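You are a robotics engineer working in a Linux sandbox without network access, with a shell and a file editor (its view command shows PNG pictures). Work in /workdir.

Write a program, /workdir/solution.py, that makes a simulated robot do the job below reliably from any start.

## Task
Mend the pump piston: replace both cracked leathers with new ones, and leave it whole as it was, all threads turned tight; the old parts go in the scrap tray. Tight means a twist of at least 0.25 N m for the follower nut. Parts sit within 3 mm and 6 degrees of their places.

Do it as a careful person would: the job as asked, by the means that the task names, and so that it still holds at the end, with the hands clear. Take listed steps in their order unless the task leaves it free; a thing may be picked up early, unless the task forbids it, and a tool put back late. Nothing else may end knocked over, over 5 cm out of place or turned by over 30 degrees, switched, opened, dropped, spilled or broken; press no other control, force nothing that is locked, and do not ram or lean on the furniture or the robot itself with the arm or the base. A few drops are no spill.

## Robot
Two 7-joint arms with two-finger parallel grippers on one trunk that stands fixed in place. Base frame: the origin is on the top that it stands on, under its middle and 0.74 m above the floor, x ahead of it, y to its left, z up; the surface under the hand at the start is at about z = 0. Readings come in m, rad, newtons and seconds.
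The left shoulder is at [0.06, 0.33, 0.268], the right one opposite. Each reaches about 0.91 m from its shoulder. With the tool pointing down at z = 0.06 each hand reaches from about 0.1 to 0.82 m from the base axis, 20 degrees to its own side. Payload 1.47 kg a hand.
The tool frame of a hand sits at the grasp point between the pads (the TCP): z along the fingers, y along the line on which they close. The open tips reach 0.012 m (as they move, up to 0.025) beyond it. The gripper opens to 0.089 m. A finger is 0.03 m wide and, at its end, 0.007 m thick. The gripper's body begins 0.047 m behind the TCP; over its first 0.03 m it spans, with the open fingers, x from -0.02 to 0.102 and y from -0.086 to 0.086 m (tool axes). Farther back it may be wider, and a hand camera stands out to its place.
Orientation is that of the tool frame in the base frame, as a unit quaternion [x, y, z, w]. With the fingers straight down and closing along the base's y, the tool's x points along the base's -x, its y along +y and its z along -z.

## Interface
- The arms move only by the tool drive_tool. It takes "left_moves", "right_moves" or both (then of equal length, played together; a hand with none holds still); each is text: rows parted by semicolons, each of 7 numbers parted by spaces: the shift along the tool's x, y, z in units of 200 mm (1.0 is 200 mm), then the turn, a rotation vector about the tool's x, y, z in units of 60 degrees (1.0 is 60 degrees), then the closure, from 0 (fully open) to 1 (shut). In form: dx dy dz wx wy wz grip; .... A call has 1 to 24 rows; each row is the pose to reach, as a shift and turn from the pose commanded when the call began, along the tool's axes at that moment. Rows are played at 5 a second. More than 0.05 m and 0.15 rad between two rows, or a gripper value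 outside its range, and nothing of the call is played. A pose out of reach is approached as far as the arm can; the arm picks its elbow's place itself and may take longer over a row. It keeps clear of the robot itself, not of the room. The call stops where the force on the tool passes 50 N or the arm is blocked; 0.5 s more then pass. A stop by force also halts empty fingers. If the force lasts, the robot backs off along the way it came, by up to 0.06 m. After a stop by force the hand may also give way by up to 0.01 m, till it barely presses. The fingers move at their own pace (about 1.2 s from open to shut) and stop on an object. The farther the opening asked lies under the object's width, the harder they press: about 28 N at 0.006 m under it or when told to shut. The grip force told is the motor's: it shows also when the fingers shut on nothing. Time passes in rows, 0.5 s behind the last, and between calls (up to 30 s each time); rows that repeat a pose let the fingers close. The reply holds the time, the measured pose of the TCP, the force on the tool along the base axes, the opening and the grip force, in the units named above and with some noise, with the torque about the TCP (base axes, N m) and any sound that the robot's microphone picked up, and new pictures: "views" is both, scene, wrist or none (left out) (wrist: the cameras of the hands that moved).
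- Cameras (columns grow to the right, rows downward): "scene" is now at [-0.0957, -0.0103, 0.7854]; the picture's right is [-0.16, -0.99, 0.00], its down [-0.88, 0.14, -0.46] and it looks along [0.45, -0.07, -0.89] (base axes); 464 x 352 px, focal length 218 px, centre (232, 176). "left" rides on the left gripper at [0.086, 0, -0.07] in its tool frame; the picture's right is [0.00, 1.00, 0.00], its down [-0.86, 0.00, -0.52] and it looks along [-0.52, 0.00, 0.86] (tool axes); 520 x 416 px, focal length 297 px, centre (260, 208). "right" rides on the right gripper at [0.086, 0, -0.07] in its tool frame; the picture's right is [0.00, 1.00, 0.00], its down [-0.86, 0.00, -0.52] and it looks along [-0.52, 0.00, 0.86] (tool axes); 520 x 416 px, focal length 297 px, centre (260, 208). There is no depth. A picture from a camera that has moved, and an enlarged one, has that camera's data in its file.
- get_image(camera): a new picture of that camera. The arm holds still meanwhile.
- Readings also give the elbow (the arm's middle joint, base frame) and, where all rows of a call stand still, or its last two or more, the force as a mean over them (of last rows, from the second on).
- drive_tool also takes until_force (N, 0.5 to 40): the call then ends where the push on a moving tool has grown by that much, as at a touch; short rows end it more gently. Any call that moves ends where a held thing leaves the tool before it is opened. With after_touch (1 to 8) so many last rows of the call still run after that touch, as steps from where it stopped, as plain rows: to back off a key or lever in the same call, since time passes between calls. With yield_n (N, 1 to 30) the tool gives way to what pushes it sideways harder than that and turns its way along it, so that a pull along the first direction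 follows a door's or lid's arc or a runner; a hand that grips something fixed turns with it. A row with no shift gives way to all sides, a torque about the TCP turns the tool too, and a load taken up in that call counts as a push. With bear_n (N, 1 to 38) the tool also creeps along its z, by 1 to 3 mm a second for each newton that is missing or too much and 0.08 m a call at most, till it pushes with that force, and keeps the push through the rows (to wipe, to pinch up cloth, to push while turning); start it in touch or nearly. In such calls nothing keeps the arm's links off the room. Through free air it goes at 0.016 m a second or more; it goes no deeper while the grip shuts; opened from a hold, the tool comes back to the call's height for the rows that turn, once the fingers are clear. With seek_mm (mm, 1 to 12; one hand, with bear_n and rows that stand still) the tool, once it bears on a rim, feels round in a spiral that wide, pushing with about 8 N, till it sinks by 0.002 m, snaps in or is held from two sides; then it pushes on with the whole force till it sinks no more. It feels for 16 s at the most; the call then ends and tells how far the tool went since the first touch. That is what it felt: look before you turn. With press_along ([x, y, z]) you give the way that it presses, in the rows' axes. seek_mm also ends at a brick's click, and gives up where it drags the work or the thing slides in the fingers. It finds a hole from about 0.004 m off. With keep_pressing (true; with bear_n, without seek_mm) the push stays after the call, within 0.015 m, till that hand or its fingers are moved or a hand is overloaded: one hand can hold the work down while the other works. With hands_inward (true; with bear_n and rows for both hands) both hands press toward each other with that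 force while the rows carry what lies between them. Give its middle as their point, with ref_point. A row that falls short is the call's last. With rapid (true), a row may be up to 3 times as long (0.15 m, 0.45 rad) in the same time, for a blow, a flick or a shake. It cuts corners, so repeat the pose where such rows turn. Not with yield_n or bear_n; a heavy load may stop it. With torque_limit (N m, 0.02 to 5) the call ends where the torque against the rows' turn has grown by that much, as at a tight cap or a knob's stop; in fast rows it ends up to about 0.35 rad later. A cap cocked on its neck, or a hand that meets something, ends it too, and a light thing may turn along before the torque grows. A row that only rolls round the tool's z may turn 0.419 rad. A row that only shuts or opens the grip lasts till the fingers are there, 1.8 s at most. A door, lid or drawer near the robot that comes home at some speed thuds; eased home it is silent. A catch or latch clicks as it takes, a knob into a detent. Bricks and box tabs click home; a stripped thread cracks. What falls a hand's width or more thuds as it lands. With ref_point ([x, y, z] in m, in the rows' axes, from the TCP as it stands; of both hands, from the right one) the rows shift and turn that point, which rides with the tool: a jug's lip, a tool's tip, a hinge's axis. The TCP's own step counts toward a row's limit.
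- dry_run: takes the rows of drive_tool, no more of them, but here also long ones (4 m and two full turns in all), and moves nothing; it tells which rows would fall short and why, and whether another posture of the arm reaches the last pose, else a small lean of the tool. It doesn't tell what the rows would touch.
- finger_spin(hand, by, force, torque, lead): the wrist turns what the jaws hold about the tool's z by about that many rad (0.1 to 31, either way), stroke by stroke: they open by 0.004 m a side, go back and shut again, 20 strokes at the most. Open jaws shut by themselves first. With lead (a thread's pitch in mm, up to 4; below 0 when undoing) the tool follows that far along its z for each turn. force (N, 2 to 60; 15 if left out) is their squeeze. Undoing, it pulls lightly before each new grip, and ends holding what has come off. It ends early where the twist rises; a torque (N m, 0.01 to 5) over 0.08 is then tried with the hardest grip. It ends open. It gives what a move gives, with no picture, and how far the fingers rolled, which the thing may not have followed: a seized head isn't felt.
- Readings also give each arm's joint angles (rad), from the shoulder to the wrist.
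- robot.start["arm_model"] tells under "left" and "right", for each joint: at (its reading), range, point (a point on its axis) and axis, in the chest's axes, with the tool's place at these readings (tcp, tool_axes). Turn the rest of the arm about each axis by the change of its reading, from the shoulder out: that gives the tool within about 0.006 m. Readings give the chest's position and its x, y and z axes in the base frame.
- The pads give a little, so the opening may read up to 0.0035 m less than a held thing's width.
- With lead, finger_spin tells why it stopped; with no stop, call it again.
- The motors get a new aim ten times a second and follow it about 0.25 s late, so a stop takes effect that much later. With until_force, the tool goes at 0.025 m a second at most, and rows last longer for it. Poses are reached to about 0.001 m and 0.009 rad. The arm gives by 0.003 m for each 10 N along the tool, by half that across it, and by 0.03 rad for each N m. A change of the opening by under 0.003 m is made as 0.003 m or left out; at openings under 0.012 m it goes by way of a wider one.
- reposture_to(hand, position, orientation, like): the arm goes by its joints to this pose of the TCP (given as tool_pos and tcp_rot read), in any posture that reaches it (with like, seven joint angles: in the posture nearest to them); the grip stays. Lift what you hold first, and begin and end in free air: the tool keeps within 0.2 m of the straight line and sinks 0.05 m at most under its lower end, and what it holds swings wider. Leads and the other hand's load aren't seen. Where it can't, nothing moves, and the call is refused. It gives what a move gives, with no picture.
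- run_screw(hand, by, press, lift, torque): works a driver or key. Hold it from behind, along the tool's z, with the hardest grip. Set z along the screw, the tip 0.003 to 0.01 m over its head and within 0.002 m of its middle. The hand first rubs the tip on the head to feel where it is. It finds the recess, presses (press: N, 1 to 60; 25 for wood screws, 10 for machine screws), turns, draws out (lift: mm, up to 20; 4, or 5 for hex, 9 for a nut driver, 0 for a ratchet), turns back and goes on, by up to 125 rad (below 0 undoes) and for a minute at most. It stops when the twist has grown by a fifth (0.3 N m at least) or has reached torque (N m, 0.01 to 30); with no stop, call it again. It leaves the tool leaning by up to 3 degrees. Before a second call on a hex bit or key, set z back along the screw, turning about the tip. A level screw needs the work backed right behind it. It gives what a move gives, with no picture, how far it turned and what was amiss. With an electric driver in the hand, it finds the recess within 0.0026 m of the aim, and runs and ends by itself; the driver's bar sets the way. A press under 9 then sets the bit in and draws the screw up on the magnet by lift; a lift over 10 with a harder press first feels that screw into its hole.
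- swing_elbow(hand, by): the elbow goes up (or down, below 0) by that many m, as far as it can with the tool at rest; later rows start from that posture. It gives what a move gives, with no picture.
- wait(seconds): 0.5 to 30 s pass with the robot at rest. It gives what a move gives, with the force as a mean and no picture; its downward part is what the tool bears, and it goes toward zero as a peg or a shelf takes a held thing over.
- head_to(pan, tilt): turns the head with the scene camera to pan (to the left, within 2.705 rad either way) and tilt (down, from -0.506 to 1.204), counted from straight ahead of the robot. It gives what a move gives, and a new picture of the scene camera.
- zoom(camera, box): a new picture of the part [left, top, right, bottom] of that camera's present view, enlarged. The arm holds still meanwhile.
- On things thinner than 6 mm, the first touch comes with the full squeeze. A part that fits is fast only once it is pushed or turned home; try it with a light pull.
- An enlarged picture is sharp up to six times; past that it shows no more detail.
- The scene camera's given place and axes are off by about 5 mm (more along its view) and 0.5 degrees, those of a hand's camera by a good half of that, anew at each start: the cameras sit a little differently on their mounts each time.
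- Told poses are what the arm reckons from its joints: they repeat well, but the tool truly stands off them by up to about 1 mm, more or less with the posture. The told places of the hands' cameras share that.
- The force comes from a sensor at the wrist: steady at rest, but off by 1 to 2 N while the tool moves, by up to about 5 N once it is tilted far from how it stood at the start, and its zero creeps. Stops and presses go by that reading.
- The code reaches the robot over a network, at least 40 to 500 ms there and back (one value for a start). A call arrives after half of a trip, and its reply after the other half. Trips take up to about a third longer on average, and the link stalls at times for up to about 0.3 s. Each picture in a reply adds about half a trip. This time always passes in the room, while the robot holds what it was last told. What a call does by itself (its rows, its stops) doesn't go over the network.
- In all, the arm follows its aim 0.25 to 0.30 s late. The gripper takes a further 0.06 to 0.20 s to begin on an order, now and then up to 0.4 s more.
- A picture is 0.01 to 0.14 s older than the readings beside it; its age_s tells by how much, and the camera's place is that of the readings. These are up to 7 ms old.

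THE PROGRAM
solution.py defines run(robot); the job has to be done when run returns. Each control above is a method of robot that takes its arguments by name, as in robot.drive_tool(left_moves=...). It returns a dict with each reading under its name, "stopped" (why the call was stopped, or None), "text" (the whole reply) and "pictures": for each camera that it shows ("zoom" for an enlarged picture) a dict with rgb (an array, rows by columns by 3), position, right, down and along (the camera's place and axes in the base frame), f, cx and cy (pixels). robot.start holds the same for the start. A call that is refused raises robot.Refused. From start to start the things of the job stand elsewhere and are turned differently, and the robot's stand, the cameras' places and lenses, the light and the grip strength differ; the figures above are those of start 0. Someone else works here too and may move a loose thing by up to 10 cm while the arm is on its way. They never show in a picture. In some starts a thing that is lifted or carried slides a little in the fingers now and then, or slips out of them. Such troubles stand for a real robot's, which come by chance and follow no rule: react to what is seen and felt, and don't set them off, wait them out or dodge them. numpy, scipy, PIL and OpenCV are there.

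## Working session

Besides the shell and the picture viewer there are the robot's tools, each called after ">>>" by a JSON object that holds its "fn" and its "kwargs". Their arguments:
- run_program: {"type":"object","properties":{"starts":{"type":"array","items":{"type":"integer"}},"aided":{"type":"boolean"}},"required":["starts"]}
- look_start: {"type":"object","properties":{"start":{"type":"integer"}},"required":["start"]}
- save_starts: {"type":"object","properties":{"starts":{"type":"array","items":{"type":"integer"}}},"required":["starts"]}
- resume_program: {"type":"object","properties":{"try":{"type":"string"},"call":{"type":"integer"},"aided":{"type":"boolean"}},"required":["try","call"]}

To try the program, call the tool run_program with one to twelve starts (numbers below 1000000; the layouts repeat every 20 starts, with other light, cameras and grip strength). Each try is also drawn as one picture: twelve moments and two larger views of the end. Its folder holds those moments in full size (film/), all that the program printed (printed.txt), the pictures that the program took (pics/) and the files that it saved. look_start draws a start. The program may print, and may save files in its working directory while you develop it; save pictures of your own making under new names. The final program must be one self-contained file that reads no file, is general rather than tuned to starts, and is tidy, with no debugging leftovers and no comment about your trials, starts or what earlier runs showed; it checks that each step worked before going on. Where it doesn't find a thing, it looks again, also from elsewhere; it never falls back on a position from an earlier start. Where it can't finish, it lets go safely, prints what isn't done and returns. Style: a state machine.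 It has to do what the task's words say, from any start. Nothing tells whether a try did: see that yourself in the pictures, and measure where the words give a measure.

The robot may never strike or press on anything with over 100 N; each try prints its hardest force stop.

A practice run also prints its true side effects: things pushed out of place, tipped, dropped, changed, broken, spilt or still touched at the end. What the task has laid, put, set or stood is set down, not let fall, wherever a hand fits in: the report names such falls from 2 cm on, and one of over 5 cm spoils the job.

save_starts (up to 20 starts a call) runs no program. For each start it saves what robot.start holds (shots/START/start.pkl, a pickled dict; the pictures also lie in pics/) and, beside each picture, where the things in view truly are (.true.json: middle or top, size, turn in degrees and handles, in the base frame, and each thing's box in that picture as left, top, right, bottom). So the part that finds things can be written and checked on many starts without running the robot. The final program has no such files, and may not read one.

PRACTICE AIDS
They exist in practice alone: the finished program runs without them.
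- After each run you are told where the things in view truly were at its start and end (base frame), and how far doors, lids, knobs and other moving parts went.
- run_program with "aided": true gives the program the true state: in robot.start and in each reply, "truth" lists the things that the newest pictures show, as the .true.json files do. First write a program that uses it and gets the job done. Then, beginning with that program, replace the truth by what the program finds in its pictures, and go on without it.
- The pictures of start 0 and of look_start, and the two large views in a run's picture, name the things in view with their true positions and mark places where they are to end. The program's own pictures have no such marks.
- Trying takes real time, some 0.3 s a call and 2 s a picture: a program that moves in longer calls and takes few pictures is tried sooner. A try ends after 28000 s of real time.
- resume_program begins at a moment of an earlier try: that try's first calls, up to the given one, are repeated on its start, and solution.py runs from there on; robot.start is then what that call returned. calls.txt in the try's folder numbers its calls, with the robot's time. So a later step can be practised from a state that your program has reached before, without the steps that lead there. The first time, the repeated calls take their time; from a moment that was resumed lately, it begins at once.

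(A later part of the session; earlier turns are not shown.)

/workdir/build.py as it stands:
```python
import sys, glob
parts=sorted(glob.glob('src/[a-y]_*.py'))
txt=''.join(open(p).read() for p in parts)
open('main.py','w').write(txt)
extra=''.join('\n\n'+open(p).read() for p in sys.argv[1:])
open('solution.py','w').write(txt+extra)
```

```bash
cd /workdir && tail -c +14001 src/f_job.py
```

```text
view)
            for part in bench.new:
                if bench.plate and part.missing:
                    bench.find_level(view, part, 0.55)
            if bench.tray and bench.plate and not bench.lost():
                break
        else:
            raise Trouble('the piston, the tray or a new leather is not found')
        for arm, turn in itertools.product(self.arms, (1.6, 2.2, 1.0)):
            self.make_way_for(arm)
            self.home_yaw = arm.outward * turn
            if self.route(arm, self.over_piston(TRAVEL_HEIGHTS[0]), self.over_piston(0.11)):
                self.arm = arm
                return
        raise OutOfReach('no arm reaches the piston')

    def calibrate(self):
        """Look at the nut from several sides to learn where the stud stands and how the hand's camera sits."""
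        bench, arm = self.bench, self.arm
        arm.open_to(FULL_GAP)
        nut, sightings = bench.on_axis(SEATS[-1]), []
        for z, yaw in ((0.27, 0.0), (0.19, 1.5), (0.19, -1.5), (0.19, 0.0)):
            goal = Pose(np.array([nut[0], nut[1], z]), pointing_down(self.home_yaw + yaw))
            if not sightings:
                self.travel(arm, goal)
                arm.look()
            elif arm.can_follow([goal]):
                arm.move(goal)
            view = arm.look_closely(nut, 0.045)
            fit = fit_ring(view, NUT_ON_STUD, nut, UP, [*sliding(0.012 if sightings else 0.02), shift(UP, 6 * MM, 2 * MM)])
            if not is_like(fit, brass):
                self.arm = bench.plate = None
                raise Trouble('the nut is not seen on the piston')
            nut = nut if sightings else fit.top
            sightings.append((view.position, view.axes, view.axes @ (fit.top - view.position)))

        def misfit(unknowns):
            error, top = unknowns[:6], np.append(unknowns[6:], SEATS[-1])
            seen = [position + local @ axes for *told, local in sightings for position, axes in [remount(*told, error)]]
            return np.concatenate([(np.array(seen) - top).ravel() / (0.25 * MM), error[:3] / (4 * MM), error[3:] / 0.006])

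        solution = least_squares(misfit, np.append(np.zeros(6), nut[:2]), x_scale=MM)
        if np.abs(solution.fun).max() > 5:
            raise Trouble('the looks at the nut disagree')
        arm.mount_error = solution.x[:6]
        bench.place_piston(*solution.x[6:], bench.plate.yaw)
        self.calibrated = True

    # ---- states: taking the piston apart

    def reach_round(self, part):
        """Bring the open fingers down round a part on the piston."""
        arm = self.arm
        goal = self.gripping(part, self.home_yaw)
        if np.linalg.norm(goal.position - arm.pose.position) < 0.012 and arm.gap > part.width + 6 * MM:
            arm.open_to(part.width + 0.016)
            arm.move(goal)
        else:
            self.travel(arm, self.over_piston(0.195))
            arm.open_to(part.width + 0.016)
            arm.move(goal, 5 * MM, until_force=5)
        arm.settle(goal)

    def unscrew(self):
        """Turn the nut off its thread and lift it."""
        arm, nut = self.arm, self.bench.nut
        for _ in range(5):
            self.reach_round(nut)
            if 'come off' in arm.spin(by=-31, force=30, lead=-1.4):
                break
            self.sight_nut()
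        else:
            raise Trouble('the nut does not come off')
        nut.top = arm.pose.to_base([0, 0, tip_length(nut.width) - nut.grip_depth])
        self.take_hold(arm, nut)
        self.lift_off()

    def pull_off(self):
        """Lift the top leather or the spacer off the stud."""
        part = self.bench.stack[-1]
        self.reach_round(part)
        self.grip(self.arm, part)
        self.lift_off()

    def lift_off(self):
        arm, part = self.arm, self.bench.stack.pop()
        rise = STUD_TOP + 6 * MM + part.shape.height - part.top[2]
        arm.move(arm.pose.raised(max(rise, 5 * MM)), 5 * MM, until_force=15)
        self.check_hold()
        arm.move(arm.pose.at_height(TRAVEL_HEIGHTS[0]), 0.02)
        self.measure_held()

    def free_spots(self):
        """Places on the table near the piston with room for the held part and the hand, the handiest first."""
        bench, part, spots = self.bench, self.bench.held, []
        for radius, angle in itertools.product((0.13, 0.16, 0.19, 0.22), YAWS):
            spot = bench.on_axis(0.0) + radius * np.array([np.cos(angle), np.sin(angle), 0.0])
            room = bench.clearance(spot[None])
            robot_room = min(np.linalg.norm(spot[:2] - foot) for foot in ((0, 0), (0.03, 0.26), (0.03, -0.26)))
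            if room > 0.05 and robot_room > 0.14 and spot[0] > 0.1 and not bench.floor_at(spot):
                options = self.options(self.holder, self.placings(spot, YAWS[::3]), part.width + 0.016)
                if options:
                    cost = options[0][0] + 4 * radius + 20 * max(0.0, 0.085 - room) + 10 * max(0.0, 0.22 - robot_room)
                    spots.append((cost, spot, options))
        return [entry[1:] for entry in sorted(spots, key=lambda entry: entry[0])]

    def lay_aside(self):
        """Set the held part down on a bare spot: to keep it for later, or to take it anew."""
        arm, part = self.holder, self.bench.held
        covered = []
        for spot, options in self.free_spots()[:20]:
            plan = all(np.linalg.norm(spot - other) > 0.05 for other in covered) and self.plan(arm, options[:3])
            if plan:
                yaw, lean, route = plan
                self.follow(arm, route[:-1])
                if self.is_bare(arm.look(), spot):
                    self.set_down(spot, yaw, lean)
                    self.sight_loose(arm, part)
                    return
                covered.append(spot)
        raise OutOfReach(f'there is no free spot for the {part.name}')

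    def scrap(self):
        """Set a cracked leather down in the free half of the tray."""
        bench, arm, part = self.bench, self.holder, self.bench.held
        for _ in range(4):
            before = bench.tray
            slots = [before.to_base([way * 0.036, 0, TRAY_FLOOR]) for way in (1, -1)]
            spot = max(slots, key=lambda slot: bench.clearance(slot[None] + 0.04 * UP) - 0.01 * np.linalg.norm(slot - bench.stud))
            plan = self.plan(arm, self.options(arm, self.placings(spot, YAWS), part.width + 9 * MM))
            if plan is None:
                if arm is not self.arm or not self.held_well():
                    return self.lay_aside
                raise OutOfReach('the tray is out of reach')
            yaw, lean, route = plan
            self.follow(arm, route[:-1])
            if not bench.find_tray(arm.look()):
                self.search_tray()
            elif np.linalg.norm(bench.tray.to_own(spot) - before.to_own(spot)) < 5 * MM:
                break
        else:
            raise Trouble('the tray does not stay in its place')
        self.set_down(spot, yaw, lean)
        bench.scrapped.append(part)
        if not bench.is_in_tray(arm.look(), part):
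            bench.lose(part, part.top)

    def search_tray(self):
        if not any(self.bench.find_tray(view) for view in self.views(self.bench.tray.to_base(np.zeros(3)))):
            raise Trouble('the tray is not found')

    # ---- states: building it up

    def hover_over(self, arm, part):
        """Bring the open hand over a loose part. Returns the yaw and lean to take it with, or None if out of reach."""
        gap = part.width + 0.014
        self.make_way_for(arm)
        for _ in range(4):
            plan = self.plan(arm, self.options(arm, self.grips(part), gap, part))
            if plan is None:
                return None
            yaw, lean, route = plan
            self.follow(arm, route[:-1])
            arm.open_to(gap)
            shape = part.shape
            if self.sight_loose(arm, part) < LEEWAY and part.shape is shape:
                return yaw, lean
        raise Trouble(f'the {part.name} does not stay in its place')

    def fetch(self):
        """Pick a loose part up, looking at it again on the way down."""
        part = self.wanted()
        for arm in sorted(self.arms, key=lambda each: each is not self.arm):
            grip = self.hover_over(arm, part)
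            if grip:
                break
        else:
            raise OutOfReach(f'no hand reaches the {part.name}')
        gently = {'step': 5 * MM, 'until_force': 4}
        for height in (APPROACH, 0.0):
            arm.move(self.gripping(part, *grip).raised(height), **gently if part.fallen or not height else {})
            if (height or not part.fallen) and self.sight_loose(arm, part) > 5 * MM:
                raise Trouble(f'the {part.name} has moved')
        arm.settle(self.gripping(part, *grip), 0.6 * MM)
        self.grip(arm, part)
        arm.move(arm.pose.raised(0.04), 0.01)
        self.measure_held()

    def turn_over(self):
        """Hand a leather that lies cup up to the other hand, which takes it from the opposite side."""
        giver, part = self.holder, self.bench.held
        taker = next(arm for arm in self.arms if arm is not giver)
        offering = Pose(np.array([0.30, 0.02 * giver.outward, 0.42]), pointing_down(giver.outward * np.pi / 2, np.pi / 2))
        giver.straighten()
        self.follow(giver, [offering])
        self.measure_held()
        part.top, part.axis = giver.pose.to_base(self.held_top), giver.pose.turn.apply(self.held_axis)
        across = unit(np.cross(giver.pose.turn.apply([0, 1, 0]), part.axis))
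        turn = Rotation.from_matrix(np.transpose([np.cross(across, part.axis), across, part.axis]))
        if turn.apply([1, 0, 0])[0] < 0:
            turn = turn * Rotation.from_euler('z', np.pi)
        beyond = part.shape.height - part.grip_depth + tip_length(part.width)
        taking = Pose(part.top - beyond * part.axis, turn)
        taker.open_to(part.width + 0.016)
        taker.straighten()
        try:
            taker.move(Pose(taking.to_base([0, 0, -0.08]), turn))
            taker.move(taking, 4 * MM, until_force=4)
            taker.settle(taking, 0.6 * MM)
            part.turn_over()
            self.grip(taker, part)
            giver.open_to(FULL_GAP)
        finally:
            if self.holder is giver:
                part.shape = UPTURNED
                taker.open_to(FULL_GAP)
            for arm in (taker, giver):
                arm.glide(Pose(arm.pose.to_base([0, 0, -0.05]), arm.pose.turn), 0.01)
        giver.park()
        taker.straighten()
        self.measure_held()

    def thread_on(self):
        """Slide the held part down the stud onto its seat."""
        bench, arm, part = self.bench, self.arm, self.bench.held
        self.travel(arm, self.carrying(bench.on_axis(STUD_TOP + part.shape.height + 0.012), self.home_yaw))
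        self.measure_held()
        if not self.held_well():
            return
        seat = bench.next_seat(part)
        mouth = STUD_TOP + part.shape.inner[-1][1] + 2.5 * MM
        start = self.carrying(bench.on_axis(mouth), self.home_yaw)
        arm.move(start, 5 * MM, until_force=6)
        arm.settle(start)
        stopped = arm.glide(arm.pose.raised(seat - mouth), 2.25 * MM, until_force=12)
        self.check_hold()
        if stopped and arm.pose.to_base(self.held_top)[2] > seat + 2 * MM:
            arm.drive([arm.pose] * 4, bear_n=8, seek_mm=3)
        self.measure_held()
        if abs(arm.pose.to_base(self.held_top)[2] - seat) > 2.5 * MM:
            raise Trouble(f'the {part.name} does not go down onto its seat')
        self.let_go()
        part.stand_at(bench.on_axis(part.top[2]))
        if part is not bench.nut:
            arm.move(arm.pose.at_height(0.2), 0.015)
            if not self.sight_on_piston(part, seat, 6 * MM):
                bench.lose(part, part.top)
                raise Trouble(f'the {part.name} is not seen on its seat')
        bench.stack.append(part)

    def tighten(self):
        """Run the nut down its thread till the twist is there, and see that it sits on the leather."""
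        arm, nut = self.arm, self.bench.nut
        for _ in range(5):
            self.reach_round(nut)
            stopped = arm.spin(by=31, force=30, lead=1.5, torque=TIGHTEN_TO)
            self.sight_nut()
            if 'torque asked for' in stopped:
                if abs(nut.top[2] - SEATS[-1]) > 1.5 * MM:
                    print('The nut binds above its seat and is set on anew.')
                    return self.unscrew
                self.tight = True
                return None
        raise Trouble('the nut does not get tight')

    def inspect(self):
        """A last look with the hands clear: the cracked leathers have to lie in the tray."""
        bench = self.bench
        self.arm.draw_back()
        around = bench.tray.to_base(np.zeros(3))
        view = next((view for view in self.views(around) if view.scale_at(around) > 400 and bench.find_tray(view)), None)
        if view is None:
            raise Trouble('the tray is not found')
        for part in bench.old:
            if not bench.is_in_tray(view, part):
                bench.lose(part, part.top)
        self.inspected = not bench.lost()

    # ---- states: when something has gone wrong

    def recover(self):
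        """Get the hands clear, and note a part that has left the fingers."""
        bench = self.bench
        if self.has_dropped():
            bench.lose(bench.held, self.holder.pose.position)
        for arm in self.arms:
            if not arm.parked:
                if not (bench.held and arm is self.holder):
                    arm.open_to(max(arm.gap + 6 * MM, 0.06))
                arm.draw_back()

    def regroup(self):
        """Get the hands clear and start again from upright postures."""
        self.recover()
        for arm in self.arms:
            if not arm.parked:
                arm.straighten()

    def search(self):
        """Find a part that has fallen or has been moved: on the stud, or else on the table."""
        bench, part = self.bench, self.bench.lost()
        around = part.top
        if part.fallen and len(bench.stack) < len(SEATS) and np.linalg.norm(around[:2] - bench.stud[:2]) < 0.06:
            self.travel(self.arm, self.over_piston(0.2))
            if self.sight_on_piston(part, bench.next_seat(part), 6 * MM):
                bench.stack.append(part)
                return
        for view, enlarge in itertools.chain(self.hand_views(around), self.head_views(around)):
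            if view.scale_at(around) > 400 and self.find_loose(part, view, enlarge, 0.45):
                return
        raise Trouble(f'the {part.name} is not found')

    def finish(self):
        """Set down what is still in hand, take the hands away and say how things stand."""
        bench = self.bench
        if bench.held:
            self.holder.glide(self.holder.pose.at_height(0.0), 5 * MM, until_force=4)
            self.let_go()
        for arm in self.arms:
            arm.draw_back()
        self.make_way_for(None)
        undone = [f'the {part.name} is not in the scrap tray' for part in bench.old if part not in bench.scrapped]
        undone += [f'the {part.name} is not on the piston' for part in bench.mended if part not in bench.stack]
        undone += ['the nut is not turned tight'] * (not self.tight)
        print('Not done: ' + '; '.join(undone) + '.' if undone else 'The piston is mended and the nut is tight.')


def run(robot):
    Job(robot).run()
```

```bash
cd /workdir && python3 build.py dev.py && cat lg.sh an.py && ls runs | tail -30
```

```text
#!/bin/bash
# brief log of a run: lg.sh 021_start17 [pattern]
grep -E "${2:-STATE|TROUBLE|END|Error|Traceback|left the tool|sound|reposture|plan}" runs/$1/log.txt | cut -c1-${3:-170}
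import sys,glob,re
for d in sorted(sum((glob.glob('runs/'+a+'*') for a in sys.argv[1:]),[])):
    try: L=open(d+'/log.txt').read().split('\n')
    except OSError: continue
    st=''; out=[]; ys=[]; fits=[]; last=None; spins=0
    for l in L:
        t=l[7:]
        if 'STATE' in l: st=' '.join(l.split('STATE ')[1].split('[')[0].split()); 
        m=re.search(r'fit s([\d.]+)',l)
        if m: last=float(m.group(1))
        m=re.search(r'measure_held \[ *(\S+) +(\S+) +(\S+) *\] tilt (\S+)',l)
        if m:
            x,y,z,tl=map(float,m.groups()); ys.append(y)
            exp={'nut':10.8,'spacer':3.0}.get(st.split()[-1],9.0)
            if st.split()[0] in('pull_off','unscrew'): exp=z
            if abs(x)>2 or abs(y)>0.7 or abs(z-exp)>2 or abs(tl)>2: out.append(f'{l.split()[1]} {l.split()[2]} {st}: held {x:.1f} {y:.1f} {z:.1f} t{tl}')
        if ('measure_held' in l or 'sight_on' in l or 'find_level' in l and 'True' in l) and last is not None and last<0.56 and st!='survey': out.append(f'{l.split()[1]} {l.split()[2]} {st}: weak {last} {l.split()[3]}')
        if 'measure_held' in l or 'sight_on' in l or 'find_level' in l: last=None
        if 'finger_spin' in l: spins+=1
        if 'drive_tool' in l and not st.startswith(('scrap','lay_aside')) or 'sound' in l or 'TROUBLE' in l or 'left the tool' in l: out.append(f'{st}: '+' '.join(t.split())[:150])
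    print(d[5:],'spins',spins,'y %.2f..%.2f'%(min(ys),max(ys)) if ys else '', L[-2].split('END')[-1] if 'END' in L[-2] else 'NO END')
    for o in out: print('    ',o)
017_start1
017_start8
018_start0
018_start12
018_start14
018_start16
018_start17
018_start18
018_start3
018_start6
019_start17
020_start17
021_start17
021_start26
021_start34
021_start37
022_start17
023_start36
023_start38
023_start57
023_start77
024_start41
024_start42
024_start43
024_start44
024_start45
024_start49
024_start56
024_start97
025_start41
```

>>> {"fn": "run_program", "kwargs": {"starts": [17,16,18,6]}}

```text
start 17: the program ran to its end; ended at 799 s after 400 calls; force stops 0; side effects: none; picture: runs/026_start17/film.png
truly, at the start (base frame, m): new leather middle [0.072, 0.189, 0.008], turned 151.0 degrees; new leather middle [0.27, 0.202, 0.008], turned 142.0 degrees; follower nut middle [0.18, 0.09, 0.143], turned -90.0 degrees; cracked leather middle [0.18, 0.09, 0.096], turned -90.0 degrees; cracked leather middle [0.18, 0.09, 0.127], turned -90.0 degrees; scrap tray top [0.19, -0.16, 0.004], turned -93.0 degrees; leaflet middle [0.506, -0.041, 0.133], turned -85.0 degrees
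truly, at the end (base frame, m): new leather middle [0.18, 0.09, 0.127], turned -90.0 degrees; new leather middle [0.18, 0.09, 0.096], turned 141.0 degrees; follower nut middle [0.18, 0.09, 0.143], turned 129.0 degrees; cracked leather middle [0.188, -0.194, 0.012], turned -67.0 degrees; cracked leather middle [0.192, -0.122, 0.012], turned -88.0 degrees; scrap tray top [0.19, -0.16, 0.004], turned -93.0 degrees
unscrew: the nut is not seen on the piston
thread_on: stopped in row 5 (right hand): the held thing left the tool
fetch: stopped in row 4 (right hand): the held thing left the tool
The piston is mended and the nut is tight.

start 16: the program ran to its end; ended at 662 s after 339 calls; force stops 0; side effects: none; picture: runs/026_start16/film.png
truly, at the start (base frame, m): new leather middle [0.104, 0.02, 0.008], turned -72.0 degrees; new leather middle [0.348, 0.127, 0.008], turned 141.0 degrees; follower nut middle [0.23, -0.06, 0.143], turned -90.0 degrees; cracked leather middle [0.23, -0.06, 0.096], turned -90.0 degrees; cracked leather middle [0.23, -0.06, 0.127], turned -90.0 degrees; scrap tray top [0.24, -0.31, 0.004], turned -93.0 degrees; leaflet middle [0.519, -0.011, 0.133], turned -87.0 degrees; scrap tray middle [0.24, -0.31, 0.014], turned -93.0 degrees
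truly, at the end (base frame, m): new leather middle [0.23, -0.06, 0.127], turned -36.0 degrees; new leather middle [0.23, -0.059, 0.096], turned 66.0 degrees; follower nut middle [0.23, -0.06, 0.143], turned 13.0 degrees; cracked leather middle [0.24, -0.343, 0.012], turned -88.0 degrees; cracked leather middle [0.242, -0.272, 0.012], turned -88.0 degrees; scrap tray top [0.24, -0.31, 0.004], turned -93.0 degrees
fetch: stopped in row 14 (right hand): the force on the tool changed by as much as was asked
The piston is mended and the nut is tight.

start 18: the program ran to its end; ended at 594 s after 254 calls; force stops 0; side effects: none; picture: runs/026_start18/film.png
truly, at the start (base frame, m): new leather middle [0.107, 0.033, 0.008], turned -26.0 degrees; new leather middle [0.312, 0.0, 0.008], turned -159.0 degrees; follower nut middle [0.28, -0.21, 0.143], turned -90.0 degrees; cracked leather middle [0.28, -0.21, 0.096], turned -90.0 degrees; cracked leather middle [0.28, -0.21, 0.127], turned -90.0 degrees; scrap tray top [0.29, -0.46, 0.004], turned -93.0 degrees; leaflet middle [0.472, -0.266, 0.133], turned -89.0 degrees; scrap tray middle [0.29, -0.46, 0.014], turned -93.0 degrees
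truly, at the end (base frame, m): spacer ring middle [0.28, -0.21, 0.117], turned -86.0 degrees; new leather middle [0.28, -0.21, 0.127], turned -28.0 degrees; new leather middle [0.281, -0.21, 0.096], turned -161.0 degrees; follower nut middle [0.28, -0.21, 0.143], turned 54.0 degrees; cracked leather middle [0.29, -0.493, 0.012], turned -88.0 degrees; cracked leather middle [0.296, -0.421, 0.012], turned -87.0 degrees; scrap tray top [0.29, -0.46, 0.004], turned -93.0 degrees
The piston is mended and the nut is tight.

start 6: the program ran to its end; ended at 725 s after 408 calls; force stops 0; side effects: none; picture: runs/026_start6/film.png
truly, at the start (base frame, m): spacer ring middle [0.332, 0.149, 0.117], turned -135.0 degrees; new leather middle [0.265, 0.078, 0.008], turned -149.0 degrees; new leather middle [0.436, 0.227, 0.008], turned 92.0 degrees; follower nut middle [0.332, 0.149, 0.143], turned -135.0 degrees; cracked leather middle [0.332, 0.149, 0.096], turned -135.0 degrees; cracked leather middle [0.332, 0.149, 0.127], turned -135.0 degrees; scrap tray top [0.163, -0.035, 0.004], turned -138.0 degrees; leaflet middle [0.583, 0.033, 0.133], turned -129.0 degrees
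truly, at the end (base frame, m): spacer ring middle [0.332, 0.149, 0.117], turned 166.0 degrees; new leather middle [0.333, 0.148, 0.127], turned 149.0 degrees; new leather middle [0.332, 0.148, 0.096], turned 120.0 degrees; follower nut middle [0.332, 0.149, 0.143], turned -91.0 degrees; cracked leather middle [0.138, -0.058, 0.012], turned -178.0 degrees; cracked leather middle [0.191, -0.01, 0.012], turned -178.0 degrees; scrap tray top [0.163, -0.035, 0.004], turned -138.0 degrees
lay_aside: stopped in row 16 (right hand): the held thing left the tool
lay_aside: the right arm fell short of its goal
fetch: the spacer has moved
The piston is mended and the nut is tight.
```

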